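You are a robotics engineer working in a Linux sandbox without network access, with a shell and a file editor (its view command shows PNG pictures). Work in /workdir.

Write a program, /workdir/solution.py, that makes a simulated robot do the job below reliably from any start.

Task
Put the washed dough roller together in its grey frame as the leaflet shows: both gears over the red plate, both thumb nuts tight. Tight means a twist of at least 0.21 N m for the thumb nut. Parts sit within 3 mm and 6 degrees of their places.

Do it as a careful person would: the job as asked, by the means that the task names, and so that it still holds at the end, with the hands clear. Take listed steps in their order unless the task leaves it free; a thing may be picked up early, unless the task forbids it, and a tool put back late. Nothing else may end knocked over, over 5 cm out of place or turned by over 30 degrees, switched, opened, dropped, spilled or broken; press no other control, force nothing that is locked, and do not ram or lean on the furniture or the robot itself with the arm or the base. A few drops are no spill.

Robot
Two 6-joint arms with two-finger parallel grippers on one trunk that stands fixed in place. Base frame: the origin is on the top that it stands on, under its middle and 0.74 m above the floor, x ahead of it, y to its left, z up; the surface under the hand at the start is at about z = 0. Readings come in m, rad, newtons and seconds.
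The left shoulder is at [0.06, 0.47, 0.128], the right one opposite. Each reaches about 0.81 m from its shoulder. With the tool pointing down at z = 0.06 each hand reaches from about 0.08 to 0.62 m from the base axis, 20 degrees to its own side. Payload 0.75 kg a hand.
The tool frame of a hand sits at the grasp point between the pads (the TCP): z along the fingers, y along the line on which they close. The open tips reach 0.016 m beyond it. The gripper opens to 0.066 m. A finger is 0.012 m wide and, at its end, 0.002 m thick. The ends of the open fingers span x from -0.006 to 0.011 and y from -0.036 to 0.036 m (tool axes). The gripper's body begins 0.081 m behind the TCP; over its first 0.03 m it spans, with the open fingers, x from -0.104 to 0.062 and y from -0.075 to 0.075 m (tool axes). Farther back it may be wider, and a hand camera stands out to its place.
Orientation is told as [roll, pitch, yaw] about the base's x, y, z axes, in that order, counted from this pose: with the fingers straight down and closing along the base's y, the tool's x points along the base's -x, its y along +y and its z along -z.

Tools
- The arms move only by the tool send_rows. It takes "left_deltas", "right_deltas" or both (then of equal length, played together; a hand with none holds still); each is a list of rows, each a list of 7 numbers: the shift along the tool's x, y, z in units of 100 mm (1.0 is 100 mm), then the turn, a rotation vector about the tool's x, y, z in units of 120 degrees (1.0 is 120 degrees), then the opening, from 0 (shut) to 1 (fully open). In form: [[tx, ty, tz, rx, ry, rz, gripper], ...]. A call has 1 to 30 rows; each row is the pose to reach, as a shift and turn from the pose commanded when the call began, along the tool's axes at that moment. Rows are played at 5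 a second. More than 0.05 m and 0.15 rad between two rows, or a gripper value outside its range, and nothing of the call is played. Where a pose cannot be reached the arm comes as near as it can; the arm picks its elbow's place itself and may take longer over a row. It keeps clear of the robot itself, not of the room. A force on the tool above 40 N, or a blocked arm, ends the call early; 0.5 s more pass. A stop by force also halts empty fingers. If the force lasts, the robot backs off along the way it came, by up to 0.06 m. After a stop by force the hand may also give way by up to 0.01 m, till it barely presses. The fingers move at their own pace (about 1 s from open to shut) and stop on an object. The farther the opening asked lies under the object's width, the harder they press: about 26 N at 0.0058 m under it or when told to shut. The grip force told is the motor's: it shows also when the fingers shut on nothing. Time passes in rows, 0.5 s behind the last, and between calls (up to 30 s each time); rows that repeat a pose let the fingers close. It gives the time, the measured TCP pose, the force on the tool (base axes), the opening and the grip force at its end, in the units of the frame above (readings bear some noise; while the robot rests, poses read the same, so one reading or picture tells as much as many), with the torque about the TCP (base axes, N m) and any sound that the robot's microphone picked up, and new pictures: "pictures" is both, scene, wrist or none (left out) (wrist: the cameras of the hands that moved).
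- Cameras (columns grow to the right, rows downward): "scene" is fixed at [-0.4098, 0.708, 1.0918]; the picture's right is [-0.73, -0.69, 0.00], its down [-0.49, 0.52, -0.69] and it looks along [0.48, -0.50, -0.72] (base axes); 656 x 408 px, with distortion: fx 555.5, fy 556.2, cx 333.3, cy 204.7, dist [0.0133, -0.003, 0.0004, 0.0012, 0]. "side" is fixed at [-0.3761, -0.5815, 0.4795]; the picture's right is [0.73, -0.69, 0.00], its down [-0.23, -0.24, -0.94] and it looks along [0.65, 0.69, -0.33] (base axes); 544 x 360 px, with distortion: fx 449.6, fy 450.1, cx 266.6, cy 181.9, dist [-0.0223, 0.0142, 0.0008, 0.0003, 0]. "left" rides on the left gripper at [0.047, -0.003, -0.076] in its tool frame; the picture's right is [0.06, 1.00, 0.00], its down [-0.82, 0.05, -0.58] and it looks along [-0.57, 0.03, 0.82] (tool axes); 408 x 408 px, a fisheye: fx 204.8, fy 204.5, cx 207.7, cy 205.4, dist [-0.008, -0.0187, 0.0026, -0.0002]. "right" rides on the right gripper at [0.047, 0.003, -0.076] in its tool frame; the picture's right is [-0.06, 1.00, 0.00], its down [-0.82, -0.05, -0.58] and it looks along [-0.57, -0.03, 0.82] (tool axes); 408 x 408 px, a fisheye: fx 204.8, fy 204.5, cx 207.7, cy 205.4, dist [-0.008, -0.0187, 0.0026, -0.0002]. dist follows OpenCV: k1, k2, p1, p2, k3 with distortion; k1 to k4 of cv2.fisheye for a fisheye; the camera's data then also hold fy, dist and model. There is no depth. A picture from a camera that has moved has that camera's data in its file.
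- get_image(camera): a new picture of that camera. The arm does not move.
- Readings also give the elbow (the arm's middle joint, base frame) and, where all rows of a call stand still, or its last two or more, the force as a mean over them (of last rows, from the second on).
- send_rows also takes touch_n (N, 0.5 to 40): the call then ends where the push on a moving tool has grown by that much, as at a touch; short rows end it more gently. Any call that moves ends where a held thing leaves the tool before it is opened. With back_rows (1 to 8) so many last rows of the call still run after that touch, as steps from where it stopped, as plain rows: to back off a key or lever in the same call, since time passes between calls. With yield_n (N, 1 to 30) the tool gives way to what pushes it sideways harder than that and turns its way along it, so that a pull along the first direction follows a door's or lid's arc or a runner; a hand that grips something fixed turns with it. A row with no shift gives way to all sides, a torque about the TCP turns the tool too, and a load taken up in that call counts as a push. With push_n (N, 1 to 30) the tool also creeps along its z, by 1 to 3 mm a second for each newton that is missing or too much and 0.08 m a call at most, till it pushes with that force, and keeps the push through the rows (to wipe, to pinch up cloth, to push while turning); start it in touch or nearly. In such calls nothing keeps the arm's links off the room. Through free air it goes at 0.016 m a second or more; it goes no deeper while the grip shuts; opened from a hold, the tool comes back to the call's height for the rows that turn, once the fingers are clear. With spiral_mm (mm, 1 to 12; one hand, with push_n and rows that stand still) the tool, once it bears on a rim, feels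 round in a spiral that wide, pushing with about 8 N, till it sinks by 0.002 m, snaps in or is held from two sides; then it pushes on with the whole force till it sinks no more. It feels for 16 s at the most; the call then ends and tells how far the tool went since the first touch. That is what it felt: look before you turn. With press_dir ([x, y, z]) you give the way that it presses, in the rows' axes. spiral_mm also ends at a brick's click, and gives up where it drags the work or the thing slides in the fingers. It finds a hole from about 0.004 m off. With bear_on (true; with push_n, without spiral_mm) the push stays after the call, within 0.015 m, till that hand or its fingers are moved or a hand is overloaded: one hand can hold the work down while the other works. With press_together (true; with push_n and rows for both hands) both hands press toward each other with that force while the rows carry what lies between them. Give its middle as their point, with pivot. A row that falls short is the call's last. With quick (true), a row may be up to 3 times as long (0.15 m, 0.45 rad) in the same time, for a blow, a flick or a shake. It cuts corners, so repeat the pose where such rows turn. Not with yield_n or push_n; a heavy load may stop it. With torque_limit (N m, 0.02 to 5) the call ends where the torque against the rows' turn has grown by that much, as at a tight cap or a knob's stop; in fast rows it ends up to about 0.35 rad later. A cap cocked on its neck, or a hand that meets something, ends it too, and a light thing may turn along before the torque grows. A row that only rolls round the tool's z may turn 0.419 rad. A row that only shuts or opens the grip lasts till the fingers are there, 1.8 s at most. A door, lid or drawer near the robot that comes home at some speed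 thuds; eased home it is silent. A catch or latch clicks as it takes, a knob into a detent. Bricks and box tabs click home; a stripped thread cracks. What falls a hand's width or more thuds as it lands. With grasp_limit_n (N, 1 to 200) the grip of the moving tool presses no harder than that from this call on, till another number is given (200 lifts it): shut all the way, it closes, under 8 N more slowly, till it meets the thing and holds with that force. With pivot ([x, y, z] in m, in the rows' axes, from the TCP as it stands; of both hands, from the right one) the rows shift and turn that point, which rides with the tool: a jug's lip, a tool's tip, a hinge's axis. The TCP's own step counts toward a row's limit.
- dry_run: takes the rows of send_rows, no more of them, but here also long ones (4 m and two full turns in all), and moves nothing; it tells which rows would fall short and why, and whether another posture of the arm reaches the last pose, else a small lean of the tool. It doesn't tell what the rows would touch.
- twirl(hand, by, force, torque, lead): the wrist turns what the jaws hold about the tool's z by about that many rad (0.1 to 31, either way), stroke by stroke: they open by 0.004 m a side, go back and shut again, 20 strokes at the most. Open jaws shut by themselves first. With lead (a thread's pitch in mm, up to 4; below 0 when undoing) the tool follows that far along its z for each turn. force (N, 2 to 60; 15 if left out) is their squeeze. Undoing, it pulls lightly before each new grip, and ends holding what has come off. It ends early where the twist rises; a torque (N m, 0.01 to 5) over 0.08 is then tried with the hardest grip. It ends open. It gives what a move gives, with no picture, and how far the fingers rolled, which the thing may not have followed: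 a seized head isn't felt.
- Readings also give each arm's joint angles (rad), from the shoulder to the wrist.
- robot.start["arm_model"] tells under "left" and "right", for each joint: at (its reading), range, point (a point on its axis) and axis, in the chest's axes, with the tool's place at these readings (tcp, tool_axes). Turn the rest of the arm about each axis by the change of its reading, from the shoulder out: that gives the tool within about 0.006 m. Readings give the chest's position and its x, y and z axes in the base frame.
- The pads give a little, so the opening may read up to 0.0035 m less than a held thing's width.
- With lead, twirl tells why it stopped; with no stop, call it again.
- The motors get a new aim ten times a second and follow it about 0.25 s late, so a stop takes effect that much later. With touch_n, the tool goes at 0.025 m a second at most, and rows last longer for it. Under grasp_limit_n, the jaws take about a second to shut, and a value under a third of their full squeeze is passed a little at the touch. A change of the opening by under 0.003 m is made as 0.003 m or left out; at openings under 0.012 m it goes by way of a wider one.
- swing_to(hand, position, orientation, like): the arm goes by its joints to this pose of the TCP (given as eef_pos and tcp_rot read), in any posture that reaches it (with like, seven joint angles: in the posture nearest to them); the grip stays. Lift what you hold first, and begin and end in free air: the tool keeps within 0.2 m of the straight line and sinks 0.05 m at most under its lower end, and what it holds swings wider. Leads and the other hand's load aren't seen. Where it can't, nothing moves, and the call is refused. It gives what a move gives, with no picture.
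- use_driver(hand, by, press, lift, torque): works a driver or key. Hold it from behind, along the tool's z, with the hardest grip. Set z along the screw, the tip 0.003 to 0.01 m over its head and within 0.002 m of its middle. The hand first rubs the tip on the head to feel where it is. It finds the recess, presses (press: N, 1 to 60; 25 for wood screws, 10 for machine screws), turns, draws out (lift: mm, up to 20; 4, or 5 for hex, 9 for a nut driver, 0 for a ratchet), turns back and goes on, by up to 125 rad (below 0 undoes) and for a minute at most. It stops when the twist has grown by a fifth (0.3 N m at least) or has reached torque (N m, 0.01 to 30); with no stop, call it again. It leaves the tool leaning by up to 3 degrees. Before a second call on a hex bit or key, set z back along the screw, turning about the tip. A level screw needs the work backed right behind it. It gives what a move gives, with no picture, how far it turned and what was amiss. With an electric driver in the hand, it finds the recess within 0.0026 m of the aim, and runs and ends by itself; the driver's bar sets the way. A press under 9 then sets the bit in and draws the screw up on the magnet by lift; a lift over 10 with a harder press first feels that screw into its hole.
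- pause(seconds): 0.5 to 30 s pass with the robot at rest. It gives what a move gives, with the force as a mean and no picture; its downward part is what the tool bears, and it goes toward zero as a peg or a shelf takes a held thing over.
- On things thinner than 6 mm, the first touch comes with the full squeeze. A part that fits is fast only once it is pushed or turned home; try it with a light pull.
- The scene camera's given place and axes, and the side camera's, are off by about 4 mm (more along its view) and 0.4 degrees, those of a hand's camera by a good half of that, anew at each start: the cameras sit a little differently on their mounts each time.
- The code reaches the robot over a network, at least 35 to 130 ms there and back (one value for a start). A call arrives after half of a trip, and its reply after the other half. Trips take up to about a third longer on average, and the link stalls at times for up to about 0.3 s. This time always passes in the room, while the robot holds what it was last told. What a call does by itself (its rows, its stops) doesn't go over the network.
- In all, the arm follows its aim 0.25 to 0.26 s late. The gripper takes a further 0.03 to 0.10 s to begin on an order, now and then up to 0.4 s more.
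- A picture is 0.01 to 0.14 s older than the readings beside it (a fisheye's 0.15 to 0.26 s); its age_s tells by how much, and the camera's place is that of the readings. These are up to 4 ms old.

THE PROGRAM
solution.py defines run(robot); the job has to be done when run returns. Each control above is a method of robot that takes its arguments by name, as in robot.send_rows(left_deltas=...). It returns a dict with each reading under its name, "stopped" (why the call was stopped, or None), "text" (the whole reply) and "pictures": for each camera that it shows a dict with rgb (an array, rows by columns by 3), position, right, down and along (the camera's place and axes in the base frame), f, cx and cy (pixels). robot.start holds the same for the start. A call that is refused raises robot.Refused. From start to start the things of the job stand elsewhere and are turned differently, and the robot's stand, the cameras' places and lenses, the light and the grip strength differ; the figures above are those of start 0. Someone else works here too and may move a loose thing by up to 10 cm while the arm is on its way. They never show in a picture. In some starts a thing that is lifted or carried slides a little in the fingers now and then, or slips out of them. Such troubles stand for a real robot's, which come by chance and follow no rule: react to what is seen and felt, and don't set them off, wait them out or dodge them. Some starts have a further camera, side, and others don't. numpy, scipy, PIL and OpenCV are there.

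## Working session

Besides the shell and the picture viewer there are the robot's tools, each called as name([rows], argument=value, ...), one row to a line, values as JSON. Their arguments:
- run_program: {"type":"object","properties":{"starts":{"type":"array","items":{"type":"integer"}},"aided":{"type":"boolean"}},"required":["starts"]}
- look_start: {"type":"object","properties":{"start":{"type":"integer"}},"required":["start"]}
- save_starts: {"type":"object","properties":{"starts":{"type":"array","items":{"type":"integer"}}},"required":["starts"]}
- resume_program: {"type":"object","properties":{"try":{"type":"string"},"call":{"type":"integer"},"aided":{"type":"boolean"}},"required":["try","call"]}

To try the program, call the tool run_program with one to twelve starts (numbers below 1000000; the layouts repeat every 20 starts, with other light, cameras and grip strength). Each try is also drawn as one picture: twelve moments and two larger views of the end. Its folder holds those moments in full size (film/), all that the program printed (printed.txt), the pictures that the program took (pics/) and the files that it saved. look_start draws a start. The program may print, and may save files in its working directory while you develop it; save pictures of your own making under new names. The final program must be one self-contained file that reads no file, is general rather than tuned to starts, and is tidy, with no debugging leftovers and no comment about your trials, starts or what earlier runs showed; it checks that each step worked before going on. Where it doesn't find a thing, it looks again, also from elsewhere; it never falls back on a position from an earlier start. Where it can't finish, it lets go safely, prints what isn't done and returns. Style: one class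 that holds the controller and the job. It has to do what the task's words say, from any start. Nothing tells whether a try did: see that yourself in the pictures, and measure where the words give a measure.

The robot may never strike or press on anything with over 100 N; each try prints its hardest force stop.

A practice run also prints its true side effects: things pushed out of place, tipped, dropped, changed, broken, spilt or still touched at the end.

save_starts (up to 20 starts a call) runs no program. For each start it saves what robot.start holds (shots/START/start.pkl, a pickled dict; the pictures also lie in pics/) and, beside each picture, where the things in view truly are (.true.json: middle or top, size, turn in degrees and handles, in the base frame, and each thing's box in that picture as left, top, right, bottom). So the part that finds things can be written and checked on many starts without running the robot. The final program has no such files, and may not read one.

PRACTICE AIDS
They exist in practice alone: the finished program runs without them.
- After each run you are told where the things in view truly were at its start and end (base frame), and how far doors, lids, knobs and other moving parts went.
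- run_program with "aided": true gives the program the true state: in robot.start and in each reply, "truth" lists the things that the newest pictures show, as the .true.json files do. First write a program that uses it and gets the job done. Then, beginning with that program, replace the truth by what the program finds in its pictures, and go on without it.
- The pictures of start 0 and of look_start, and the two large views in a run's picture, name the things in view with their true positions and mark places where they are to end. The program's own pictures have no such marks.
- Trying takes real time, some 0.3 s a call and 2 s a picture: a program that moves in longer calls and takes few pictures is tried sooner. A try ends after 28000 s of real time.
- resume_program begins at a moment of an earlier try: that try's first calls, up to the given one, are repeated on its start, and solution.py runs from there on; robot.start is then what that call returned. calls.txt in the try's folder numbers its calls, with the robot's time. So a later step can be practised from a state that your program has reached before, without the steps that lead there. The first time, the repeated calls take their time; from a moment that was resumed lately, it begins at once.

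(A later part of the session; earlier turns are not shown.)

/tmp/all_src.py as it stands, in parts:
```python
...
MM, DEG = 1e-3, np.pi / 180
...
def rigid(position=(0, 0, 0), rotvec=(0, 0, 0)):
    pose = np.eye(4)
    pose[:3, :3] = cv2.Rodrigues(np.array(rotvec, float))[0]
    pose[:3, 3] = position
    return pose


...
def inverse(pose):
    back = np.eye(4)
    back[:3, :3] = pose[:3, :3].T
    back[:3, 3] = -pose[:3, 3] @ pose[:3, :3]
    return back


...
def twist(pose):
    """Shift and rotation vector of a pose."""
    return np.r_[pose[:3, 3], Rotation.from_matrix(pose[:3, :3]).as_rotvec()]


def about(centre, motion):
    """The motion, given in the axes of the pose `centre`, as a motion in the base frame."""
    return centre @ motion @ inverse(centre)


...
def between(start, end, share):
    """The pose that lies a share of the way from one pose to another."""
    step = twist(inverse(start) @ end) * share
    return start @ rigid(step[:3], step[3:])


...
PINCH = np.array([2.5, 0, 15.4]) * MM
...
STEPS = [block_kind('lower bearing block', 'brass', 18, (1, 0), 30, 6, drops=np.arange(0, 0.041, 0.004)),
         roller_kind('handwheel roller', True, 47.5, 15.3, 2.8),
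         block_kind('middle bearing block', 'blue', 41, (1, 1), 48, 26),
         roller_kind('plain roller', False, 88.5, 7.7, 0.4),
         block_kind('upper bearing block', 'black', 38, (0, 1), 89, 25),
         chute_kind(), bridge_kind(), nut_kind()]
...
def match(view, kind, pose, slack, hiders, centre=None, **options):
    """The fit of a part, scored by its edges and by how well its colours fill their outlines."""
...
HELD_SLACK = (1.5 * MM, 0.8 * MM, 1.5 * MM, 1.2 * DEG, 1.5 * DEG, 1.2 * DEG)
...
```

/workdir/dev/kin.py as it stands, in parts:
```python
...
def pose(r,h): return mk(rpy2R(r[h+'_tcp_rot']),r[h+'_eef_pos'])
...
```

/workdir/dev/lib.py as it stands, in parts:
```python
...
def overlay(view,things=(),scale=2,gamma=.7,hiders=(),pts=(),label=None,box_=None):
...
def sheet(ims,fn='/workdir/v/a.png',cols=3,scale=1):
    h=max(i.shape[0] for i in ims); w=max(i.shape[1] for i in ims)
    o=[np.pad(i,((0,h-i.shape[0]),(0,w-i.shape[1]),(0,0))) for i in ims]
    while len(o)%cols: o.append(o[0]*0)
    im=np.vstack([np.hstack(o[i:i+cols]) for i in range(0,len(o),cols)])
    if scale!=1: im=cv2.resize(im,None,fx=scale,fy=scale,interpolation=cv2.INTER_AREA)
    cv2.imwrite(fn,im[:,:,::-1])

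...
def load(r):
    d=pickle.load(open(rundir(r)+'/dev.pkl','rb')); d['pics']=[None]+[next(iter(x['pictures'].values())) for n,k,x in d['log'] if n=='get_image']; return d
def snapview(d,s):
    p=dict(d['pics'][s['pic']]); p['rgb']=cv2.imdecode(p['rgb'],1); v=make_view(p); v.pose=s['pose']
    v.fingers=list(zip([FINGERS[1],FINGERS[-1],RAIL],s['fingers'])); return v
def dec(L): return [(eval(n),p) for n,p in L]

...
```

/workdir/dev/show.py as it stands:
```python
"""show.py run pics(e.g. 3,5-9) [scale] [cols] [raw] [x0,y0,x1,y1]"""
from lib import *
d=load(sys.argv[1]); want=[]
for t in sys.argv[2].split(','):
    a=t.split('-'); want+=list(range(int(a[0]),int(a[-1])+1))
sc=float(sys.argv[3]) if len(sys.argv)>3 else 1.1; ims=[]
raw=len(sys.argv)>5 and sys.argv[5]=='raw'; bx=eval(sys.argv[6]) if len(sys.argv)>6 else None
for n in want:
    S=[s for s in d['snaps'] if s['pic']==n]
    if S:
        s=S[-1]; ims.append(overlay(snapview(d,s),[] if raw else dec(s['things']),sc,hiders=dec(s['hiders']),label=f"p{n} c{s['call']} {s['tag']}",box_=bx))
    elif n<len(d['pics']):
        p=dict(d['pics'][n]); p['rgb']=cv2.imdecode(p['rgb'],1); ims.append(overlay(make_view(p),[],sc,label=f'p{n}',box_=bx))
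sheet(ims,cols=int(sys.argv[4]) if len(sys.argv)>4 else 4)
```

run_program(starts=[36,41,43,44,45,46,47,50,55,57,59,76], aided=true)

```text
start 36: the program ran to its end; ended at 1028 s after 640 calls; force stops 0; side effects: none; picture: runs/015_start36/film.png
truly, at the start (base frame, m): lower bearing block middle [0.383, -0.365, 0.009], turned 101.0 degrees; lower bearing block middle [0.176, -0.245, 0.009], turned -5.0 degrees; middle bearing block middle [0.087, 0.026, 0.021], turned -26.0 degrees; middle bearing block middle [0.368, -0.097, 0.021], turned -87.0 degrees; upper bearing block middle [0.202, -0.151, 0.019], turned 171.0 degrees; upper bearing block middle [0.079, -0.133, 0.019], turned -24.0 degrees; handwheel roller middle [0.135, 0.246, 0.036], turned -91.0 degrees; plain roller middle [0.225, 0.253, 0.036], turned -91.0 degrees; dough chute middle [0.335, 0.206, 0.017], turned 61.0 degrees; dough chute middle [0.477, -0.267, 0.017], turned -27.0 degrees; bridge bar middle [0.365, 0.033, 0.006], turned -93.0 degrees; thumb nut middle [0.466, 0.306, 0.008], turned 150.0 degrees; thumb nut middle [0.339, -0.164, 0.008], turned 33.0 degrees; dough roller leaflet middle [0.523, 0.038, 0.133], turned -89.0 degrees; roller rest middle [0.18, 0.259, 0.02], turned -91.0 degrees
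truly, at the end (base frame, m): lower bearing block middle [0.22, 0.085, 0.039], turned -90.0 degrees; lower bearing block middle [0.22, -0.045, 0.039], turned -90.0 degrees; middle bearing block middle [0.22, 0.085, 0.069], turned -90.0 degrees; middle bearing block middle [0.22, -0.045, 0.069], turned 90.0 degrees; upper bearing block middle [0.22, -0.045, 0.108], turned -90.0 degrees; upper bearing block middle [0.22, 0.085, 0.108], turned 90.0 degrees; handwheel roller middle [0.22, 0.005, 0.048], turned -90.0 degrees; plain roller middle [0.22, 0.013, 0.089], turned -90.0 degrees; dough chute middle [0.167, 0.02, 0.063], turned 90.0 degrees; dough chute middle [0.273, 0.02, 0.063], turned 90.0 degrees; bridge bar middle [0.22, 0.019, 0.134], turned 90.0 degrees; thumb nut middle [0.193, 0.085, 0.148], turned 58.0 degrees; thumb nut middle [0.247, -0.045, 0.148], turned -160.0 degrees; roller rest middle [0.18, 0.259, 0.02], turned -91.0 degrees
calls 640 pics 73 cpu 65

start 41: the program ran to its end; ended at 1812 s after 877 calls; force stops 0; side effects: none; picture: runs/015_start41/film.png
truly, at the start (base frame, m): lower bearing block middle [0.429, -0.408, 0.009], turned 68.0 degrees; lower bearing block middle [0.437, -0.259, 0.009], turned -22.0 degrees; middle bearing block middle [0.213, 0.01, 0.021], turned -27.0 degrees; middle bearing block middle [0.158, -0.122, 0.021], turned 82.0 degrees; upper bearing block middle [0.203, -0.24, 0.019], turned -141.0 degrees; upper bearing block middle [0.373, -0.267, 0.019], turned 29.0 degrees; handwheel roller middle [0.32, 0.164, 0.036], turned -91.0 degrees; plain roller middle [0.41, 0.17, 0.036], turned -92.0 degrees; dough chute middle [0.52, 0.22, 0.017], turned 25.0 degrees; dough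 chute middle [0.336, -0.372, 0.017], turned 3.0 degrees; bridge bar middle [0.453, -0.03, 0.006], turned -86.0 degrees; thumb nut middle [0.654, 0.224, 0.008], turned -63.0 degrees; thumb nut middle [0.24, -0.344, 0.008], turned 150.0 degrees; roller rest middle [0.365, 0.177, 0.02], turned -91.0 degrees
truly, at the end (base frame, m): lower bearing block middle [0.32, -0.145, 0.039], turned -90.0 degrees; lower bearing block middle [0.32, -0.015, 0.039], turned 90.0 degrees; middle bearing block middle [0.32, -0.015, 0.069], turned 90.0 degrees; middle bearing block middle [0.32, -0.145, 0.069], turned -90.0 degrees; upper bearing block middle [0.316, -0.145, 0.132], turned 90.0 degrees; upper bearing block middle [0.32, -0.015, 0.108], turned -90.0 degrees; handwheel roller middle [0.32, -0.094, 0.048], turned -90.0 degrees; plain roller middle [0.32, -0.085, 0.089], turned -90.0 degrees; dough chute middle [0.52, 0.22, 0.017], turned 25.0 degrees; dough chute middle [0.336, -0.372, 0.017], turned 3.0 degrees; bridge bar middle [0.453, -0.03, 0.006], turned -86.0 degrees; thumb nut middle [0.654, 0.224, 0.008], turned -63.0 degrees; thumb nut middle [0.24, -0.344, 0.008], turned 150.0 degrees; roller rest middle [0.365, 0.177, 0.02], turned -92.0 degrees
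Not done: a upper bearing block would not go in. Still to set in: upper bearing block, dough chute, bridge bar, thumb nut.
calls 877 pics 342 cpu 194

start 43: the program ran to its end; ended at 1190 s after 714 calls; force stops 0; side effects: none; picture: runs/015_start43/film.png
truly, at the start (base frame, m): lower bearing block middle [0.313, -0.215, 0.009], turned 159.0 degrees; lower bearing block middle [0.277, -0.104, 0.009], turned 33.0 degrees; middle bearing block middle [0.166, -0.255, 0.021], turned 127.0 degrees; middle bearing block middle [0.465, -0.201, 0.021], turned -140.0 degrees; upper bearing block middle [0.031, -0.115, 0.019], turned 81.0 degrees; upper bearing block middle [0.44, -0.324, 0.019], turned -35.0 degrees; handwheel roller middle [0.245, 0.337, 0.036], turned -86.0 degrees; plain roller middle [0.334, 0.352, 0.036], turned -86.0 degrees; dough chute middle [0.54, 0.402, 0.017], turned 51.0 degrees; dough chute middle [0.366, -0.122, 0.017], turned -94.0 degrees; bridge bar middle [0.356, 0.033, 0.006], turned -95.0 degrees; thumb nut middle [0.057, 0.344, 0.008], turned -13.0 degrees; thumb nut middle [0.247, -0.235, 0.008], turned 80.0 degrees; dough roller leaflet middle [0.523, 0.071, 0.133], turned -88.0 degrees; roller rest middle [0.288, 0.355, 0.02], turned -86.0 degrees
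truly, at the end (base frame, m): lower bearing block middle [0.22, 0.005, 0.039], turned 90.0 degrees; lower bearing block middle [0.22, 0.135, 0.039], turned -90.0 degrees; middle bearing block middle [0.22, 0.005, 0.069], turned -90.0 degrees; middle bearing block middle [0.22, 0.135, 0.069], turned 90.0 degrees; upper bearing block middle [0.22, 0.135, 0.108], turned -90.0 degrees; upper bearing block middle [0.22, 0.005, 0.108], turned 90.0 degrees; handwheel roller middle [0.22, 0.055, 0.048], turned -90.0 degrees; plain roller middle [0.22, 0.064, 0.089], turned -90.0 degrees; dough chute middle [0.273, 0.069, 0.063], turned -90.0 degrees; dough chute middle [0.167, 0.07, 0.063], turned -90.0 degrees; bridge bar middle [0.221, 0.069, 0.134], turned -90.0 degrees; thumb nut middle [0.193, 0.135, 0.148], turned -124.0 degrees; thumb nut middle [0.247, 0.005, 0.148], turned -103.0 degrees; roller rest middle [0.287, 0.355, 0.02], turned -86.0 degrees
calls 714 pics 89 cpu 105

start 44: the program ran to its end; ended at 1050 s after 648 calls; force stops 0; side effects: none; picture: runs/015_start44/film.png
truly, at the start (base frame, m): lower bearing block middle [0.488, -0.216, 0.009], turned -167.0 degrees; lower bearing block middle [0.428, -0.063, 0.009], turned 136.0 degrees; middle bearing block middle [0.298, -0.106, 0.021], turned 111.0 degrees; middle bearing block middle [0.171, -0.063, 0.021], turned 45.0 degrees; upper bearing block middle [0.095, -0.135, 0.019], turned -59.0 degrees; upper bearing block middle [0.446, -0.156, 0.019], turned -102.0 degrees; handwheel roller middle [0.283, 0.366, 0.036], turned -90.0 degrees; plain roller middle [0.373, 0.375, 0.036], turned -90.0 degrees; dough chute middle [0.55, 0.451, 0.017], turned 69.0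 degrees; dough chute middle [0.466, -0.323, 0.017], turned -117.0 degrees; bridge bar middle [0.452, 0.062, 0.006], turned -92.0 degrees; thumb nut middle [0.149, 0.242, 0.008], turned -83.0 degrees; thumb nut middle [0.564, -0.159, 0.008], turned -35.0 degrees; dough roller leaflet middle [0.631, 0.105, 0.133], turned -91.0 degrees; roller rest middle [0.327, 0.381, 0.02], turned -90.0 degrees
truly, at the end (base frame, m): lower bearing block middle [0.32, 0.005, 0.039], turned -90.0 degrees; lower bearing block middle [0.32, 0.135, 0.039], turned -90.0 degrees; middle bearing block middle [0.32, 0.005, 0.069], turned 90.0 degrees; middle bearing block middle [0.32, 0.135, 0.069], turned -90.0 degrees; upper bearing block middle [0.32, 0.135, 0.108], turned 89.0 degrees; upper bearing block middle [0.32, 0.005, 0.108], turned -90.0 degrees; handwheel roller middle [0.32, 0.055, 0.048], turned -90.0 degrees; plain roller middle [0.321, 0.064, 0.089], turned -90.0 degrees; dough chute middle [0.373, 0.07, 0.063], turned -90.0 degrees; dough chute middle [0.267, 0.07, 0.063], turned -90.0 degrees; bridge bar middle [0.321, 0.07, 0.134], turned -90.0 degrees; thumb nut middle [0.293, 0.135, 0.148], turned -73.0 degrees; thumb nut middle [0.347, 0.005, 0.148], turned -116.0 degrees; roller rest middle [0.328, 0.381, 0.02], turned -90.0 degrees
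calls 648 pics 81 cpu 69

start 45: the program ran to its end; ended at 1041 s after 646 calls; force stops 0; side effects: none; picture: runs/015_start45/film.png
truly, at the start (base frame, m): lower bearing block middle [0.23, -0.327, 0.009], turned 158.0 degrees; lower bearing block middle [0.464, -0.49, 0.009], turned -113.0 degrees; middle bearing block middle [0.463, -0.402, 0.021], turned -66.0 degrees; middle bearing block middle [0.194, -0.188, 0.021], turned -125.0 degrees; upper bearing block middle [0.552, -0.362, 0.019], turned -59.0 degrees; upper bearing block middle [0.373, -0.405, 0.019], turned 140.0 degrees; handwheel roller middle [0.163, 0.159, 0.036], turned -89.0 degrees; plain roller middle [0.253, 0.168, 0.036], turned -89.0 degrees; dough chute middle [0.516, 0.232, 0.017], turned -38.0 degrees; dough chute middle [0.369, -0.302, 0.017], turned 163.0 degrees; bridge bar middle [0.461, -0.034, 0.006], turned -89.0 degrees; thumb nut middle [0.461, 0.139, 0.008], turned 4.0 degrees; thumb nut middle [0.133, -0.287, 0.008], turned -146.0 degrees; roller rest middle [0.207, 0.174, 0.02], turned -89.0 degrees
truly, at the end (base frame, m): lower bearing block middle [0.32, -0.015, 0.039], turned 90.0 degrees; lower bearing block middle [0.32, -0.145, 0.039], turned 90.0 degrees; middle bearing block middle [0.32, -0.145, 0.069], turned -90.0 degrees; middle bearing block middle [0.32, -0.015, 0.069], turned -90.0 degrees; upper bearing block middle [0.32, -0.015, 0.108], turned -90.0 degrees; upper bearing block middle [0.32, -0.145, 0.108], turned -90.0 degrees; handwheel roller middle [0.32, -0.095, 0.048], turned -90.0 degrees; plain roller middle [0.32, -0.086, 0.089], turned -90.0 degrees; dough chute middle [0.267, -0.08, 0.063], turned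 -90.0 degrees; dough chute middle [0.373, -0.08, 0.063], turned -90.0 degrees; bridge bar middle [0.321, -0.079, 0.134], turned -90.0 degrees; thumb nut middle [0.293, -0.015, 0.148], turned -49.0 degrees; thumb nut middle [0.347, -0.145, 0.148], turned 64.0 degrees; roller rest middle [0.209, 0.174, 0.02], turned -89.0 degrees
calls 646 pics 77 cpu 62

start 46: the program ran to its end; ended at 949 s after 592 calls; force stops 0; side effects: none; picture: runs/015_start46/film.png
truly, at the start (base frame, m): lower bearing block middle [0.545, -0.217, 0.009], turned -103.0 degrees; lower bearing block middle [0.429, -0.181, 0.009], turned -144.0 degrees; middle bearing block middle [0.29, -0.11, 0.021], turned 128.0 degrees; middle bearing block middle [0.16, 0.083, 0.021], turned -41.0 degrees; upper bearing block middle [0.214, -0.084, 0.019], turned 46.0 degrees; upper bearing block middle [0.55, -0.298, 0.019], turned 37.0 degrees; handwheel roller middle [0.269, 0.346, 0.036], turned -68.0 degrees; plain roller middle [0.349, 0.388, 0.036], turned -68.0 degrees; dough chute middle [0.522, 0.35, 0.017], turned 115.0 degrees; dough chute middle [0.277, -0.217, 0.017], turned 71.0 degrees; bridge bar middle [0.458, 0.164, 0.006], turned -102.0 degrees; thumb nut middle [0.504, 0.489, 0.008], turned 16.0 degrees; thumb nut middle [0.368, -0.214, 0.008], turned -148.0 degrees; roller rest middle [0.305, 0.376, 0.02], turned -68.0 degrees; dough roller leaflet middle [0.634, 0.07, 0.133], turned -90.0 degrees
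truly, at the end (base frame, m): lower bearing block middle [0.32, 0.005, 0.039], turned -90.0 degrees; lower bearing block middle [0.32, 0.135, 0.039], turned -90.0 degrees; middle bearing block middle [0.32, 0.005, 0.069], turned 90.0 degrees; middle bearing block middle [0.32, 0.135, 0.069], turned 90.0 degrees; upper bearing block middle [0.32, 0.135, 0.108], turned -90.0 degrees; upper bearing block middle [0.32, 0.005, 0.108], turned -90.0 degrees; handwheel roller middle [0.32, 0.055, 0.048], turned -90.0 degrees; plain roller middle [0.32, 0.064, 0.089], turned -90.0 degrees; dough chute middle [0.373, 0.07, 0.063], turned 90.0 degrees; dough chute middle [0.267, 0.07, 0.063], turned -89.0 degrees; bridge bar middle [0.32, 0.07, 0.134], turned 90.0 degrees; thumb nut middle [0.293, 0.135, 0.148], turned 13.0 degrees; thumb nut middle [0.347, 0.005, 0.148], turned 159.0 degrees; roller rest middle [0.305, 0.377, 0.02], turned -68.0 degrees
calls 592 pics 74 cpu 54

start 47: the program ran to its end; ended at 1146 s after 697 calls; force stops 0; side effects: none; picture: runs/015_start47/film.png
truly, at the start (base frame, m): lower bearing block middle [0.199, 0.103, 0.009], turned 121.0 degrees; lower bearing block middle [0.173, -0.054, 0.009], turned 27.0 degrees; middle bearing block middle [0.415, -0.209, 0.021], turned -71.0 degrees; middle bearing block middle [0.431, -0.352, 0.021], turned 172.0 degrees; upper bearing block middle [0.358, 0.147, 0.019], turned 25.0 degrees; upper bearing block middle [0.635, -0.249, 0.019], turned 36.0 degrees; handwheel roller middle [0.329, 0.341, 0.036], turned -126.0 degrees; plain roller middle [0.407, 0.295, 0.036], turned -126.0 degrees; dough chute middle [0.448, 0.14, 0.017], turned 180.0 degrees;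 dough chute middle [0.318, -0.298, 0.017], turned -77.0 degrees; bridge bar middle [0.456, 0.018, 0.006], turned -87.0 degrees; thumb nut middle [0.58, 0.316, 0.008], turned 82.0 degrees; thumb nut middle [0.2, -0.141, 0.008], turned 66.0 degrees; dough roller leaflet middle [0.62, 0.026, 0.133], turned -90.0 degrees; roller rest middle [0.374, 0.327, 0.02], turned -126.0 degrees
truly, at the end (base frame, m): lower bearing block middle [0.32, 0.085, 0.039], turned -90.0 degrees; lower bearing block middle [0.32, -0.045, 0.039], turned -90.0 degrees; middle bearing block middle [0.32, -0.045, 0.069], turned 90.0 degrees; middle bearing block middle [0.32, 0.085, 0.069], turned 90.0 degrees; upper bearing block middle [0.32, 0.085, 0.108], turned 90.0 degrees; upper bearing block middle [0.32, -0.045, 0.108], turned -90.0 degrees; handwheel roller middle [0.32, 0.007, 0.048], turned -90.0 degrees; plain roller middle [0.32, 0.014, 0.089], turned -90.0 degrees; dough chute middle [0.373, 0.02, 0.063], turned 90.0 degrees; dough chute middle [0.267, 0.02, 0.063], turned 90.0 degrees; bridge bar middle [0.32, 0.021, 0.134], turned -90.0 degrees; thumb nut middle [0.293, 0.085, 0.148], turned 149.0 degrees; thumb nut middle [0.347, -0.045, 0.148], turned -122.0 degrees; roller rest middle [0.374, 0.327, 0.02], turned -126.0 degrees
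calls 697 pics 85 cpu 72

start 50: the program ran to its end; ended at 388 s after 189 calls; force stops 0; side effects: none; picture: runs/015_start50/film.png
truly, at the start (base frame, m): lower bearing block middle [0.337, -0.301, 0.009], turned -164.0 degrees; lower bearing block middle [0.4, -0.471, 0.009], turned -160.0 degrees; middle bearing block middle [0.233, -0.293, 0.021], turned -39.0 degrees; middle bearing block middle [0.068, -0.192, 0.021], turned -66.0 degrees; upper bearing block middle [0.133, -0.164, 0.019], turned -7.0 degrees; upper bearing block middle [0.112, -0.036, 0.019], turned 26.0 degrees; handwheel roller middle [0.149, 0.138, 0.036], turned -89.0 degrees; plain roller middle [0.239, 0.148, 0.036], turned -89.0 degrees; dough chute middle [0.355, 0.185, 0.017], turned -64.0 degrees; dough chute middle [0.491, -0.442, 0.017], turned -65.0 degrees; bridge bar middle [0.419, -0.087, 0.006], turned -90.0 degrees; thumb nut middle [0.451, 0.276, 0.008], turned -143.0 degrees; thumb nut middle [0.063, -0.124, 0.008], turned -13.0 degrees
truly, at the end (base frame, m): lower bearing block middle [0.27, -0.015, 0.039], turned 90.0 degrees; lower bearing block middle [0.27, -0.145, 0.039], turned 90.0 degrees; middle bearing block middle [0.233, -0.293, 0.021], turned -39.0 degrees; middle bearing block middle [0.068, -0.192, 0.021], turned -66.0 degrees; upper bearing block middle [0.133, -0.164, 0.019], turned -7.0 degrees; upper bearing block middle [0.112, -0.036, 0.019], turned 26.0 degrees; handwheel roller middle [0.271, -0.094, 0.048], turned -90.0 degrees; plain roller middle [0.239, 0.148, 0.036], turned -89.0 degrees; dough chute middle [0.355, 0.185, 0.017], turned -64.0 degrees; dough chute middle [0.491, -0.442, 0.017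], turned -65.0 degrees; bridge bar middle [0.419, -0.087, 0.006], turned -90.0 degrees; thumb nut middle [0.451, 0.276, 0.008], turned -143.0 degrees; thumb nut middle [0.063, -0.124, 0.008], turned -13.0 degrees; roller rest middle [0.193, 0.153, 0.02], turned -89.0 degrees
Not done: no handwheel roller was found that a hand can take. Still to set in: handwheel roller, middle bearing block, plain roller, upper bearing block, dough chute, bridge bar, thumb nut.
calls 189 pics 66 cpu 46

start 55: the program ran to its end; ended at 1022 s after 656 calls; force stops 0; side effects: none; picture: runs/015_start55/film.png
truly, at the start (base frame, m): lower bearing block middle [0.536, -0.435, 0.009], turned -49.0 degrees; lower bearing block middle [0.186, -0.053, 0.009], turned 94.0 degrees; middle bearing block middle [0.39, 0.13, 0.021], turned -26.0 degrees; middle bearing block middle [0.361, -0.358, 0.021], turned -73.0 degrees; upper bearing block middle [0.552, -0.359, 0.019], turned -111.0 degrees; upper bearing block middle [0.238, -0.25, 0.019], turned 107.0 degrees; handwheel roller middle [0.174, 0.256, 0.036], turned -111.0 degrees; plain roller middle [0.262, 0.232, 0.036], turned -111.0 degrees; dough chute middle [0.402, 0.261, 0.017], turned -31.0 degrees; dough chute middle [0.474, -0.26, 0.017], turned 86.0 degrees; bridge bar middle [0.46, -0.042, 0.006], turned -86.0 degrees; thumb nut middle [0.586, 0.279, 0.008], turned 38.0 degrees; thumb nut middle [0.434, -0.356, 0.008], turned -133.0 degrees; roller rest middle [0.221, 0.253, 0.02], turned -111.0 degrees
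truly, at the end (base frame, m): lower bearing block middle [0.32, -0.095, 0.039], turned -90.0 degrees; lower bearing block middle [0.32, 0.035, 0.039], turned -90.0 degrees; middle bearing block middle [0.32, 0.035, 0.069], turned -90.0 degrees; middle bearing block middle [0.32, -0.095, 0.069], turned 90.0 degrees; upper bearing block middle [0.32, 0.035, 0.108], turned -90.0 degrees; upper bearing block middle [0.32, -0.095, 0.108], turned -90.0 degrees; handwheel roller middle [0.32, -0.044, 0.048], turned -90.0 degrees; plain roller middle [0.32, -0.035, 0.089], turned -90.0 degrees; dough chute middle [0.267, -0.03, 0.063], turned -90.0 degrees; dough chute middle [0.373, -0.03, 0.063], turned -90.0 degrees; bridge bar middle [0.321, -0.029, 0.134], turned -90.0 degrees; thumb nut middle [0.293, 0.035, 0.148], turned 32.0 degrees; thumb nut middle [0.347, -0.095, 0.148], turned 38.0 degrees; roller rest middle [0.222, 0.253, 0.02], turned -111.0 degrees
calls 656 pics 86 cpu 70

start 57: the program ran to its end; ended at 1157 s after 699 calls; force stops 0; side effects: none; picture: runs/015_start57/film.png
truly, at the start (base frame, m): lower bearing block middle [0.094, -0.059, 0.009], turned 155.0 degrees; lower bearing block middle [0.253, -0.35, 0.009], turned -124.0 degrees; middle bearing block middle [0.403, -0.393, 0.021], turned 141.0 degrees; middle bearing block middle [0.292, -0.407, 0.021], turned -86.0 degrees; upper bearing block middle [0.394, -0.231, 0.019], turned 105.0 degrees; upper bearing block middle [0.509, -0.325, 0.019], turned 180.0 degrees; handwheel roller middle [0.142, 0.249, 0.036], turned -116.0 degrees; plain roller middle [0.226, 0.217, 0.036], turned -116.0 degrees; dough chute middle [0.468, 0.383, 0.017], turned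 -117.0 degrees; dough chute middle [0.187, -0.219, 0.017], turned 173.0 degrees; bridge bar middle [0.414, -0.019, 0.006], turned 81.0 degrees; thumb nut middle [0.456, 0.258, 0.008], turned 19.0 degrees; thumb nut middle [0.335, -0.319, 0.008], turned -7.0 degrees; roller rest middle [0.188, 0.243, 0.02], turned -116.0 degrees
truly, at the end (base frame, m): lower bearing block middle [0.27, 0.035, 0.039], turned -90.0 degrees; lower bearing block middle [0.27, -0.095, 0.039], turned 90.0 degrees; middle bearing block middle [0.27, 0.035, 0.069], turned 90.0 degrees; middle bearing block middle [0.27, -0.095, 0.069], turned -90.0 degrees; upper bearing block middle [0.27, -0.095, 0.108], turned -90.0 degrees; upper bearing block middle [0.27, 0.035, 0.108], turned 90.0 degrees; handwheel roller middle [0.271, -0.045, 0.048], turned -90.0 degrees; plain roller middle [0.271, -0.037, 0.089], turned -90.0 degrees; dough chute middle [0.217, -0.03, 0.063], turned 90.0 degrees; dough chute middle [0.323, -0.03, 0.063], turned -90.0 degrees; bridge bar middle [0.271, -0.03, 0.134], turned 90.0 degrees; thumb nut middle [0.243, 0.035, 0.148], turned 21.0 degrees; thumb nut middle [0.297, -0.095, 0.148], turned 148.0 degrees; roller rest middle [0.188, 0.242, 0.02], turned -116.0 degrees
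calls 699 pics 83 cpu 66

start 59: the program ran to its end; ended at 1161 s after 725 calls; force stops 0; side effects: none; picture: runs/015_start59/film.png
truly, at the start (base frame, m): lower bearing block middle [0.2, 0.069, 0.009], turned -68.0 degrees; lower bearing block middle [0.537, -0.312, 0.009], turned 65.0 degrees; middle bearing block middle [0.474, -0.147, 0.021], turned 56.0 degrees; middle bearing block middle [0.132, -0.145, 0.021], turned -71.0 degrees; upper bearing block middle [0.413, -0.178, 0.019], turned 82.0 degrees; upper bearing block middle [0.496, -0.224, 0.019], turned 30.0 degrees; handwheel roller middle [0.197, 0.316, 0.036], turned -109.0 degrees; plain roller middle [0.285, 0.296, 0.036], turned -109.0 degrees; dough chute middle [0.486, 0.302, 0.017], turned -93.0 degrees; dough chute middle [0.333, -0.297, 0.017], turned 124.0 degrees; bridge bar middle [0.467, 0.02, 0.006], turned -90.0 degrees; thumb nut middle [0.494, 0.155, 0.008], turned 165.0 degrees; thumb nut middle [0.343, -0.151, 0.008], turned -30.0 degrees; roller rest middle [0.244, 0.316, 0.02], turned -109.0 degrees; dough roller leaflet middle [0.634, 0.02, 0.133], turned -90.0 degrees
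truly, at the end (base frame, m): lower bearing block middle [0.32, 0.085, 0.039], turned 90.0 degrees; lower bearing block middle [0.32, -0.045, 0.039], turned 90.0 degrees; middle bearing block middle [0.32, 0.085, 0.069], turned -90.0 degrees; middle bearing block middle [0.32, -0.045, 0.069], turned 90.0 degrees; upper bearing block middle [0.32, -0.045, 0.108], turned 90.0 degrees; upper bearing block middle [0.32, 0.085, 0.108], turned 90.0 degrees; handwheel roller middle [0.32, 0.006, 0.048], turned -90.0 degrees; plain roller middle [0.321, 0.014, 0.089], turned -90.0 degrees; dough chute middle [0.373, 0.02, 0.063], turned -90.0 degrees; dough chute middle [0.267, 0.02, 0.063], turned -90.0 degrees; bridge bar middle [0.321, 0.019, 0.134], turned -90.0 degrees; thumb nut middle [0.293, 0.085, 0.148], turned 110.0 degrees; thumb nut middle [0.347, -0.045, 0.148], turned -59.0 degrees; roller rest middle [0.243, 0.316, 0.02], turned -108.0 degrees
calls 725 pics 86 cpu 71

start 76: the program ran to its end; ended at 1025 s after 650 calls; force stops 0; side effects: none; picture: runs/015_start76/film.png
truly, at the start (base frame, m): lower bearing block middle [0.383, -0.365, 0.009], turned 101.0 degrees; lower bearing block middle [0.176, -0.245, 0.009], turned -5.0 degrees; middle bearing block middle [0.087, 0.026, 0.021], turned -26.0 degrees; middle bearing block middle [0.368, -0.097, 0.021], turned -87.0 degrees; upper bearing block middle [0.202, -0.151, 0.019], turned 171.0 degrees; upper bearing block middle [0.079, -0.133, 0.019], turned -24.0 degrees; handwheel roller middle [0.135, 0.246, 0.036], turned -91.0 degrees; plain roller middle [0.225, 0.253, 0.036], turned -91.0 degrees; dough chute middle [0.335, 0.206, 0.017], turned 61.0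 degrees; dough chute middle [0.477, -0.267, 0.017], turned -27.0 degrees; bridge bar middle [0.365, 0.033, 0.006], turned -93.0 degrees; thumb nut middle [0.466, 0.306, 0.008], turned 150.0 degrees; thumb nut middle [0.339, -0.164, 0.008], turned 33.0 degrees; roller rest middle [0.18, 0.259, 0.02], turned -91.0 degrees; dough roller leaflet middle [0.523, 0.038, 0.133], turned -89.0 degrees
truly, at the end (base frame, m): lower bearing block middle [0.22, 0.085, 0.039], turned -90.0 degrees; lower bearing block middle [0.22, -0.045, 0.039], turned -90.0 degrees; middle bearing block middle [0.22, 0.085, 0.069], turned -90.0 degrees; middle bearing block middle [0.22, -0.045, 0.069], turned 90.0 degrees; upper bearing block middle [0.22, -0.045, 0.108], turned -90.0 degrees; upper bearing block middle [0.22, 0.085, 0.108], turned 90.0 degrees; handwheel roller middle [0.22, 0.005, 0.048], turned -90.0 degrees; plain roller middle [0.22, 0.014, 0.089], turned -90.0 degrees; dough chute middle [0.273, 0.019, 0.063], turned -90.0 degrees; dough chute middle [0.167, 0.02, 0.063], turned -90.0 degrees; bridge bar middle [0.22, 0.019, 0.134], turned 90.0 degrees; thumb nut middle [0.193, 0.085, 0.148], turned 70.0 degrees; thumb nut middle [0.247, -0.045, 0.148], turned -161.0 degrees; roller rest middle [0.18, 0.259, 0.02], turned -91.0 degrees
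calls 650 pics 76 cpu 69
```

```bash
cd /workdir && python dev/sum.py 015 7 | cut -c1-125; grep -h screwed runs/015*/log.txt | awk '{printf "%s ", $4}'
```

```text
015_start36
 43 p19   close look 0.73 [ 7.6 -5. -0. 0.2 0.2 -4.1] z 0.3 <lower bearing>
 62 p23   close look 0.72 [-8.8 -1.2 -0.9 0.5 0.1 -1.4] z 2.8 <lower bearing>
136 p36   unlist middle bearing block [355.9 -92.8] 0.41 0.74 0.38 <middle bearing>
232 p54   close look 0.69 [-6.9 8. 4. -1. 1.9 -1.8] z 4.5 <dough chute>
015_start41
133 p33   seated [-0.8 -0. -4.7 -0.6 0.2 -0.3] <handwheel roller>
200 p46   held 0.72 0.81 0.96 [-0.9 -0. 5. 0.3 0.1 0.4] w 39.1 <plain roller>
214 p47   seated [-0.3 -0.7 -4.2 -0.4 -0.1 -0.1] <plain roller>
256 p55   held 0.61 0.96 0.79 [ -0.4 -0.1 7.9 -1. -20. -0. ] w 21.7 <upper bearing>
269 p55   seated [ -8.7 -0. -16.7 -1.8 2.1 0.8] <upper bearing>
274 p56   check upper bearing block 0.34 0.96 0.33 0.79 [-2. -0.9 6.1 -2.8 2.6 0.2] <upper bearing>
277 p57   check upper bearing block 0.37 0.81 0.37 1.0 [ 1.1 -1. 39. -1.2 -1.6 -0.8] <upper bearing>
015_start43
 95 p29   held 0.73 0.55 0.95 [ 0.6 0.2 4.3 -0.6 3.3 0.1] w 39.4 <handwheel roller>
138 p37   unlist middle bearing block [ 458.3 -187.9] 0.21 0.0 0.06 <middle bearing>
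141 p38   unlist middle bearing block [ 481.7 -248.8] 0.51 0.73 0.45 <middle bearing>
313 p68   held 0.76 0.99 0.63 [ 1.7 -0.2 2. 1.3 5.4 0.2] w 2.7 <dough chute>
313 p68 ! put aside False <dough chute>
336 p72   held 0.75 0.99 0.59 [ 2.7 -0. 6.3 0. 1.8 0. ] w 2.7 <dough chute>
382 p80   entered [ -0.8 0.5 -13. -0.9 0.3 0.1] entry 16.0 <thumb nut>
015_start44
 50 p19 ! no grip [ 0.3 -0.1 -1. -0.1 -0.1 0. ] <lower bearing>
 53 p20   unlist lower bearing block [ 483.4 -217.7] 0.27 0.0 0.08 <lower bearing>
213 p44   seated [ 1. -0.2 -2.2 0.3 -0.2 0.5] <middle bearing>
282 p53   seated [-0.5 -0.4 -2.3 0.2 0. -0.2] <upper bearing>
642 p80   screwed 0.49 base 0.06 h 3.2 strained 0.66 <thumb nut>
015_start45
120 p33   entered [-0.9 -0.2 -4.2 -0.3 0.2 0.2] entry 6.0 <handwheel roller>
125 p33   seated [-0.5 -0.4 -3.9 -0.4 0.4 0.1] <handwheel roller>
486 p72   screwed 0.40 base 0.06 h -2.2 strained 0.18 <thumb nut>
015_start46
 95 p29   held 0.71 0.53 0.95 [ 0.5 0.1 4.5 -0.5 3.3 -0. ] w 39.1 <handwheel roller>
129 p35   seated [-0.8 0.1 -2.2 0.8 0.4 0.3] <middle bearing>
156 p39   seated [-0.1 0.1 -2.1 0.3 -0. -0. ] <middle bearing>
186 p44   seated [-0.2 0.5 -4. 0.2 0.5 0.1] <plain roller>
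253 p56   entered [-0.1 -1. -7.8 -0.5 0.2 -0. ] entry 12.7 <dough chute>
015_start47
201 p42   seated [ 0.3 0.1 -4.8 1.1 0.4 -0.1] <middle bearing>
206 p43   check middle bearing block 0.65 0.96 0.65 0.91 [-0.1 0. 5.1 -0.4 -0.5 0.4] <middle bearing>
209 p44   check middle bearing block 0.63 0.83 0.63 0.8 [ 1.1 0.2 5.2 -0.2 -1.8 -0.5] <middle bearing>
212 p45   check middle bearing block 0.72 0.68 0.71 0.66 [-0.2 0.3 5.3 0. -0.7 -0.3] <middle bearing>
212 p45 ! rework handwheel roller <middle bearing>
296 p57   unlist upper bearing block [ 642. -245.8] 0.22 0.0 0.07 <upper bearing>
296 p57 NO PLAN upper bearing block 0 [] [13] <upper bearing>
015_start50
105 p30   entered [-0.3 1.8 -4.3 0.3 0.2 0.1] entry 6.0 <handwheel roller>
111 p30   seated [-1.8 0. -5.1 -0.4 0.4 0.2] <handwheel roller>
114 p30 ! absent handwheel roller <handwheel roller>
114 p30 NO PLAN handwheel roller 0 [] [6] <handwheel roller>
116 p31   unlist upper bearing block [128.2 -45.9] 0.45 0.0 0.14 <handwheel roller>
151 p48 NO PLAN handwheel roller 0 [] [6] <handwheel roller>
155 p50   unlist upper bearing block [ 293. -193.7] 0.46 0.28 0.27 <handwheel roller>
015_start55
 44 p19   unlist lower bearing block [ 537.2 -457.6] 0.34 0.43 0.18 <lower bearing>
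 70 p24   unlist lower bearing block [201.9 -65.8] 0.47 0.72 0.39 <lower bearing>
126 p35   unlist middle bearing block [ 366.5 -375.7] 0.41 0.52 0.28 <middle bearing>
150 p40   unlist middle bearing block [ 391.3 126.3] 0.17 0.0 0.05 <middle bearing>
153 p41   unlist middle bearing block [ 444.2 118.3] 0.31 0.01 0.08 <middle bearing>
217 p51   unlist upper bearing block [ 249.3 -264.2] 0.4 0.92 0.3 <upper bearing>
253 p58   entered [ -1.4 -2.4 -39.3 -1.2 0.8 -0.3] entry 39.0 <upper bearing>
015_start57
119 p30   seated [ 0.2 0.5 -6.7 -0.4 0.3 -0.3] <handwheel roller>
127 p32   check handwheel roller 0.75 0.38 0.75 0.77 [ 0.8 0.7 4.3 0.1 -1.8 -0.6] <handwheel roller>
127 p32 ! rework handwheel roller <handwheel roller>
188 p40   close look 0.72 [-5.1 9.3 1.8 0.2 0.1 -1.5] z 1.9 <middle bearing>
261 p51   seated [-0.6 -0.2 -5.4 -0.5 0.5 0.2] <upper bearing>
266 p52   check upper bearing block 0.78 0.87 0.78 0.78 [ 0.1 0.4 5.5 0.3 1.4 0.4] <upper bearing>
268 p53   check upper bearing block 0.74 0.9 0.74 0.69 [-0.7 0.9 4.9 0.7 1.3 -0.3] <upper bearing>
015_start59
 65 p23   close look 0.71 [ 7.1 5.2 -0.8 0.5 0.5 0.6] z -1.4 <lower bearing>
107 p30   entered [ 0.1 3. -4.5 0.9 0.1 -0.1] entry 6.0 <handwheel roller>
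114 p30   seated [ 0.5 0.6 -3.9 0.3 0.1 0. ] <handwheel roller>
123 p33 ! rework handwheel roller <handwheel roller>
186 p42   close look 0.74 [ 2.3 7.8 0. 0. 0.1 2.2] z -1.3 <middle bearing>
429 p80   entered [ -0.2 1.1 -15.1 1.2 0.8 0. ] entry 16.0 <thumb nut>
015_start76
 43 p19   close look 0.73 [-8. 5.9 -1.3 0.4 -0.1 -3.1] z -0.5 <lower bearing>
 70 p23   close look 0.7 [-9.3 -0.5 -2.2 0.6 0.1 -1.5] z 1.6 <lower bearing>
159 p37   unlist middle bearing block [355.8 -92.3] 0.36 0.67 0.32 <middle bearing>
282 p59   close look 0.54 [-4.8 11. 3.7 -0.5 -0.6 1.1] z 4.2 <dough chute>
288 p59 STOP send_rows stopped in row 6 (right hand): the held thing left the tool; the commanded pose is now the measured on
288 p59 SLIP dough chute [ 470.1 -273.3 49. ] <dough chute>
0.363 0.331 0.524 0.305 0.399 0.494 0.409 0.386 0.392 0.325 0.305 0.335 0.303 0.333 0.307 0.306 0.346 0.317 0.321 0.306 
```

```bash
cd /workdir && for s in 36 41 43 44 45 46 47 50 55 57 59 76; do echo -n "$s: "; awk '/PLAN.*roller|rework.*roller/{on=1} /PLAN.*block/{on=0} on&&/entered|pressed|seated/{gsub(/[\[\]]/," "); k=($3=="pressed")?1:0; printf "%s%s %s/%s  ", substr($3,1,1),(k?$4:""),$(5+k),$(6+k); if($3=="seated") printf "| "} END{print ""}' runs/015_start$s/log.txt; done;  awk '$1>=250 && $1<=330' runs/015_start41/log.txt | grep -v -E 'CHECKPOINT|frame 0|route' | cut -c1-130 | head -30; cd dev; python show.py 015_start41 54-58 1.0 5
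```

```text
36: e -0.2/0.5  p-3.2 -1./0.6  p3.2 1.2/0.7  s 0.1/0.5  | e 0.6/-0.1  p-3.2 -1.3/0.1  p3.2 1.1/-0.  s 0.1/-0.4  | 
41: e -0.6/-2.2  p-3.0 -2.8/-2.7  p3.0 1.4/-1.9  p-4.5 -0.9/0.4  p-3.2 -0.9/0.3  p3.2 1.5/-0.4  s -0./-4.7  | e -0.9/0.2  p-3.2 -2.3/0.2  p3.2 0./-0.1  s -0.7/-4.2  | 
43: e 0.1/0.5  p-3.2 -0.9/0.7  p3.2 1.4/0.3  s 0.3/-0.1  | e 1.2/-3.3  p-3.0 -1./-1.8  p3.0 1.5/0.3  p-3.2 -1.1/-0.1  p3.2 1.5/-0.  s -0./-3.3  | 
44: e 0.6/-0.3  p-3.2 -1.1/-0.3  p3.2 0.9/-0.7  s 0.3/-3.3  | e 0.3/-3.3  p-3.0 -1.9/-1.6  p3.0 -0.1/0.1  p-3.2 -2.6/0.2  p3.2 0.1/-0.1  s -0.8/-2.2  | 
45: e -0.2/-4.2  p-3.0 -1.6/-0.4  p-3.2 -1.6/-0.4  p3.2 0.7/-0.6  s -0.4/-3.9  | e -0./0.2  p-3.2 -2.3/0.1  p3.2 0.4/0.3  s -0.7/-2.2  | 
46: e 0./-0.3  p-3.2 -0.9/0.1  p3.2 1.2/-0.1  s -0.2/-1.9  | e 0.9/-4.  p-3.0 -0.8/-1.6  p3.0 1.4/-0.6  p-3.2 -0.7/-0.8  p3.2 1.6/-0.5  s 0.5/-4.  | 
47: e -0.1/-1.7  p-3.0 -1./-1.6  p3.0 1.3/-1.9  p-4.5 -1./-1.5  p-3.2 -1.3/-2.9  p3.2 1.4/-1.8  s -0.9/-2.3  | p-3.2 -0.3/0.1  p3.2 2.2/0.5  s -0.2/-0.3  | e 1.6/-3.4  p-3.0 -2.2/-1.4  p-3.2 -2.2/-1.4  p3.2 0.5/0.3  s -0.3/-1.7  | 
50: e 1.8/-4.3  p-3.0 -1.3/-1.7  p3.0 0.8/-0.4  p-3.2 -1.3/-0.2  p3.2 1.1/-0.3  s 0./-5.1  | 
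55: e -0.2/-0.1  p-3.2 -1.4/0.  p3.2 1.4/-0.6  s -0.2/-0.7  | e -0.1/-0.2  p-3.2 -0.9/0.6  p3.2 1.4/0.1  s -0.7/-2.7  | 
57: e 0.3/-3.  p-3.0 -0.5/-2.7  p3.0 3.6/-3.  p-4.5 -2.8/-1.4  p-3.2 -2.1/-3.  p3.2 3.6/-3.4  s 0.5/-6.7  | p-3.0 -1.8/-3.6  p3.0 0.4/0.1  p-3.2 -1.7/0.1  p3.2 0.5/-0.2  s -0.9/-1.2  | e 0.9/-2.6  p-3.0 -0.2/-2.5  p3.0 2.3/-2.6  p-4.5 -2.5/-0.8  p-3.2 -2.5/-0.8  p3.2 -0.2/1.2  s -0.9/-0.8  | p-3.2 -1.5/0.  p3.2 0.3/-0.1  s -0.3/-1.1  | 
59: e 3./-4.5  p-3.0 1.2/-4.2  p3.0 2.3/-3.8  p-4.5 -0.5/-3.4  p4.5 3.1/-3.8  p-3.2 -0.3/-3.5  p3.2 1.8/-3.6  s 0.6/-3.9  | p-3.0 -0.2/-3.9  p3.0 1.6/-3.  p-4.5 -2.3/-1.1  p-3.2 -2.3/-0.9  p3.2 0.1/1.1  s -1.8/0.7  | e 0.3/0.7  p-3.2 -0.1/0.3  p3.2 0.4/0.7  s 0.2/-1.6  | 
76: e 0.5/0.6  p-3.2 -1.2/0.6  p3.2 1./0.5  s 0./0.7  | e 0.6/-2.9  p-3.0 -1.8/-1.3  p-3.2 -1.4/-0.7  p3.2 0.8/0.8  s 0.1/-0.6  | 
250 p53   settle 1 [ 0. -0.4 0.9 0.8 -0.4 -0.2]
252 p53   gripped 21.7 [ 0. -0.3 0.9 0.9 -0.5 -0.3]
254 p54   held 0.8 0.97 0.95 [-0.4 0.1 -0.3 1.2 0.1 -0.1] w 21.7
256 p55   held 0.61 0.96 0.79 [ -0.4 -0.1 7.9 -1. -20. -0. ] w 21.7
264 p55   settle 7 [ 0.1 0.4 0.5 0.3 -0.1 -0.2]
265 p55   entered [ -2.9 0.5 -31.9 -0.3 0.4 0.2] entry 39.0
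267 p55   pressed 1.5 [ -9.2 -0.1 -17.1 -2.4 2.8 0.6]
268 p55   pressed 3.0 [ -9.2 -0.2 -17.1 -2.8 2.8 0.8]
269 p55   pressed -3.0 [ -8.7 -0. -16.7 -1.8 2.1 0.8]
269 p55   seated [ -8.7 -0. -16.7 -1.8 2.1 0.8]
274 p56   check upper bearing block 0.34 0.96 0.33 0.79 [-2. -0.9 6.1 -2.8 2.6 0.2]
277 p57   check upper bearing block 0.37 0.81 0.37 1.0 [ 1.1 -1. 39. -1.2 -1.6 -0.8]
280 p58   check upper bearing block 0.44 0.76 0.42 1.0 [-1.1 0.2 38.6 -1.2 -0.1 -0.2]
280 p58 ! absent upper bearing block
280 p58 NO PLAN upper bearing block 0 [] [9]
317 p76 PLAN upper bearing block right from [ 251.4 -134.6 0.1] to [ 65. 0.] via (([ 140., 0.]), ([ 0., 0., 1.])) cost 29.9=11.7+0
320 p77   unlist upper bearing block [ 251.4 -134.6] 0.3 0.76 0.24
320 p77   close look 0.52 [ 0. 0. 0. 0. 0. 0.] z False
320 p77 NO PLAN upper bearing block 0 [] [9]
```

View /workdir/v/a.png

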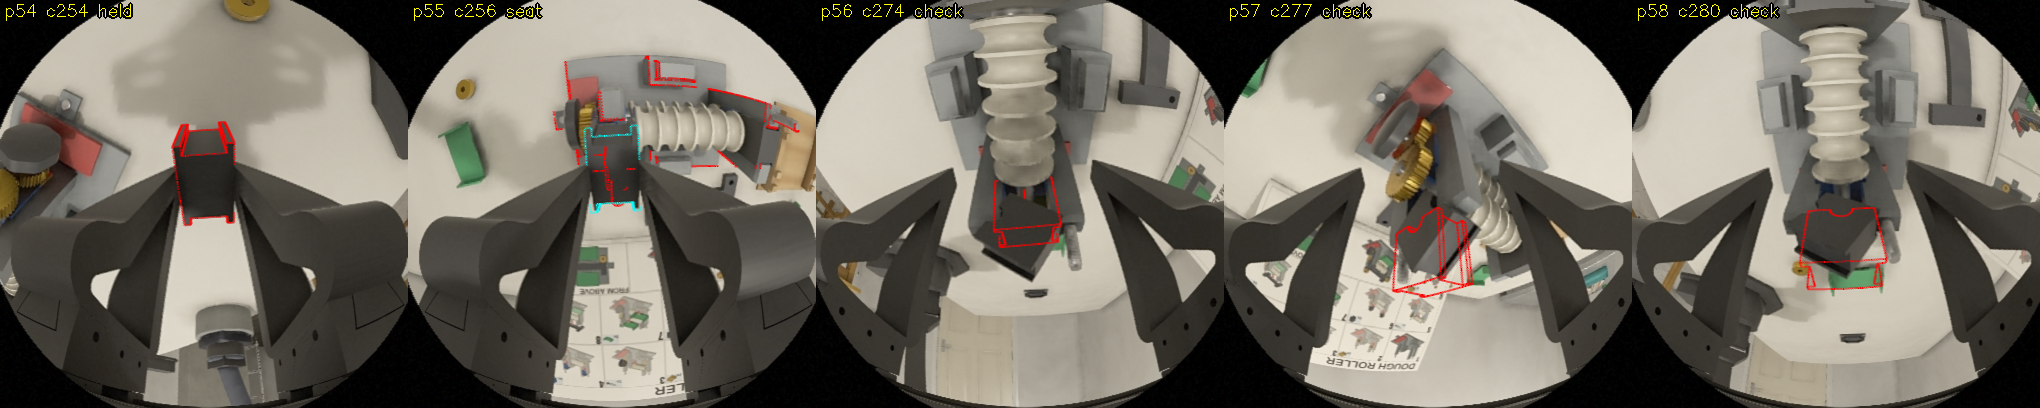

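```bash
cd /workdir/dev && cat > t23.py <<'E'
from lib import *
d=load('015_start41'); ims=[]
for pic in (54,55):
    s=[s for s in d['snaps'] if s['pic']==pic and s['tag']=='held'][0]; v=snapview(d,s); (sh,pose),=dec(s['things'])
    for th in ([],[(sh,pose)]): ims.append(overlay(v,th,4,gamma=.45,box_=(150,100,260,240)))
sheet(ims,cols=4)
k=STEPS[4]; s0=[s for s in d['snaps'] if s['pic']==54 and s['tag']=='held'][0]
def tool(s): return between(s['fingers'][0],s['fingers'][1],.5)
held=inverse(tool(s0))@dec(s0['things'])[0][1]; pinch=tool(s)@rigid(PINCH); p0=tool(s)@held
out=[]
for x in range(-8,9,4):
  for z in range(-4,17,4):
    for t in range(-40,41,10):
        f=match(v,k,about(pinch,rigid([x*MM,0,z*MM],Y*t*DEG))@p0,HELD_SLACK,[],pinch,spreads=(4,3,2,1.5,1.2,1,.8,.8))
        out.append((round(f.quality,2),round(f.filled,2),round(f.score,2),twist(inverse(pinch)@f.pose@inverse(p0)@pinch)/([MM]*3+[DEG]*3)))
for o in sorted(out,key=lambda o:-o[0])[:12]: print(*o)
E
python t23.py
```

```text
0.74 0.97 0.66 [ 0.47 -0.03 10.96 -0.67  0.75  0.33]
0.73 0.97 0.65 [ 0.52 -0.02 10.83 -0.68  0.87  0.35]
0.73 0.97 0.65 [ 0.67  0.03 10.36 -0.72  0.6   0.31]
0.73 0.97 0.65 [ 0.6  -0.01 11.   -0.73  1.3   0.36]
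0.72 0.97 0.64 [ 0.82  0.08 10.45 -1.01  1.41  0.37]
0.72 0.97 0.64 [ 0.7   0.03 10.7  -0.86  1.36  0.37]
0.68 0.95 0.63 [ 1.61  0.46  9.33 -2.75  8.76  0.57]
0.67 0.95 0.62 [ 1.42  0.44  9.45 -3.07  9.37  0.37]
0.67 0.94 0.62 [ 1.77  0.47  8.9  -2.79  9.25  0.57]
0.67 0.96 0.61 [ 1.86  0.42 11.73 -2.68  6.12  0.55]
0.66 0.95 0.61 [ 1.11  0.23 10.14 -1.85  8.74  0.5 ]
0.66 0.95 0.6 [ 1.72  0.22  9.62 -1.28  4.03  0.58]
```

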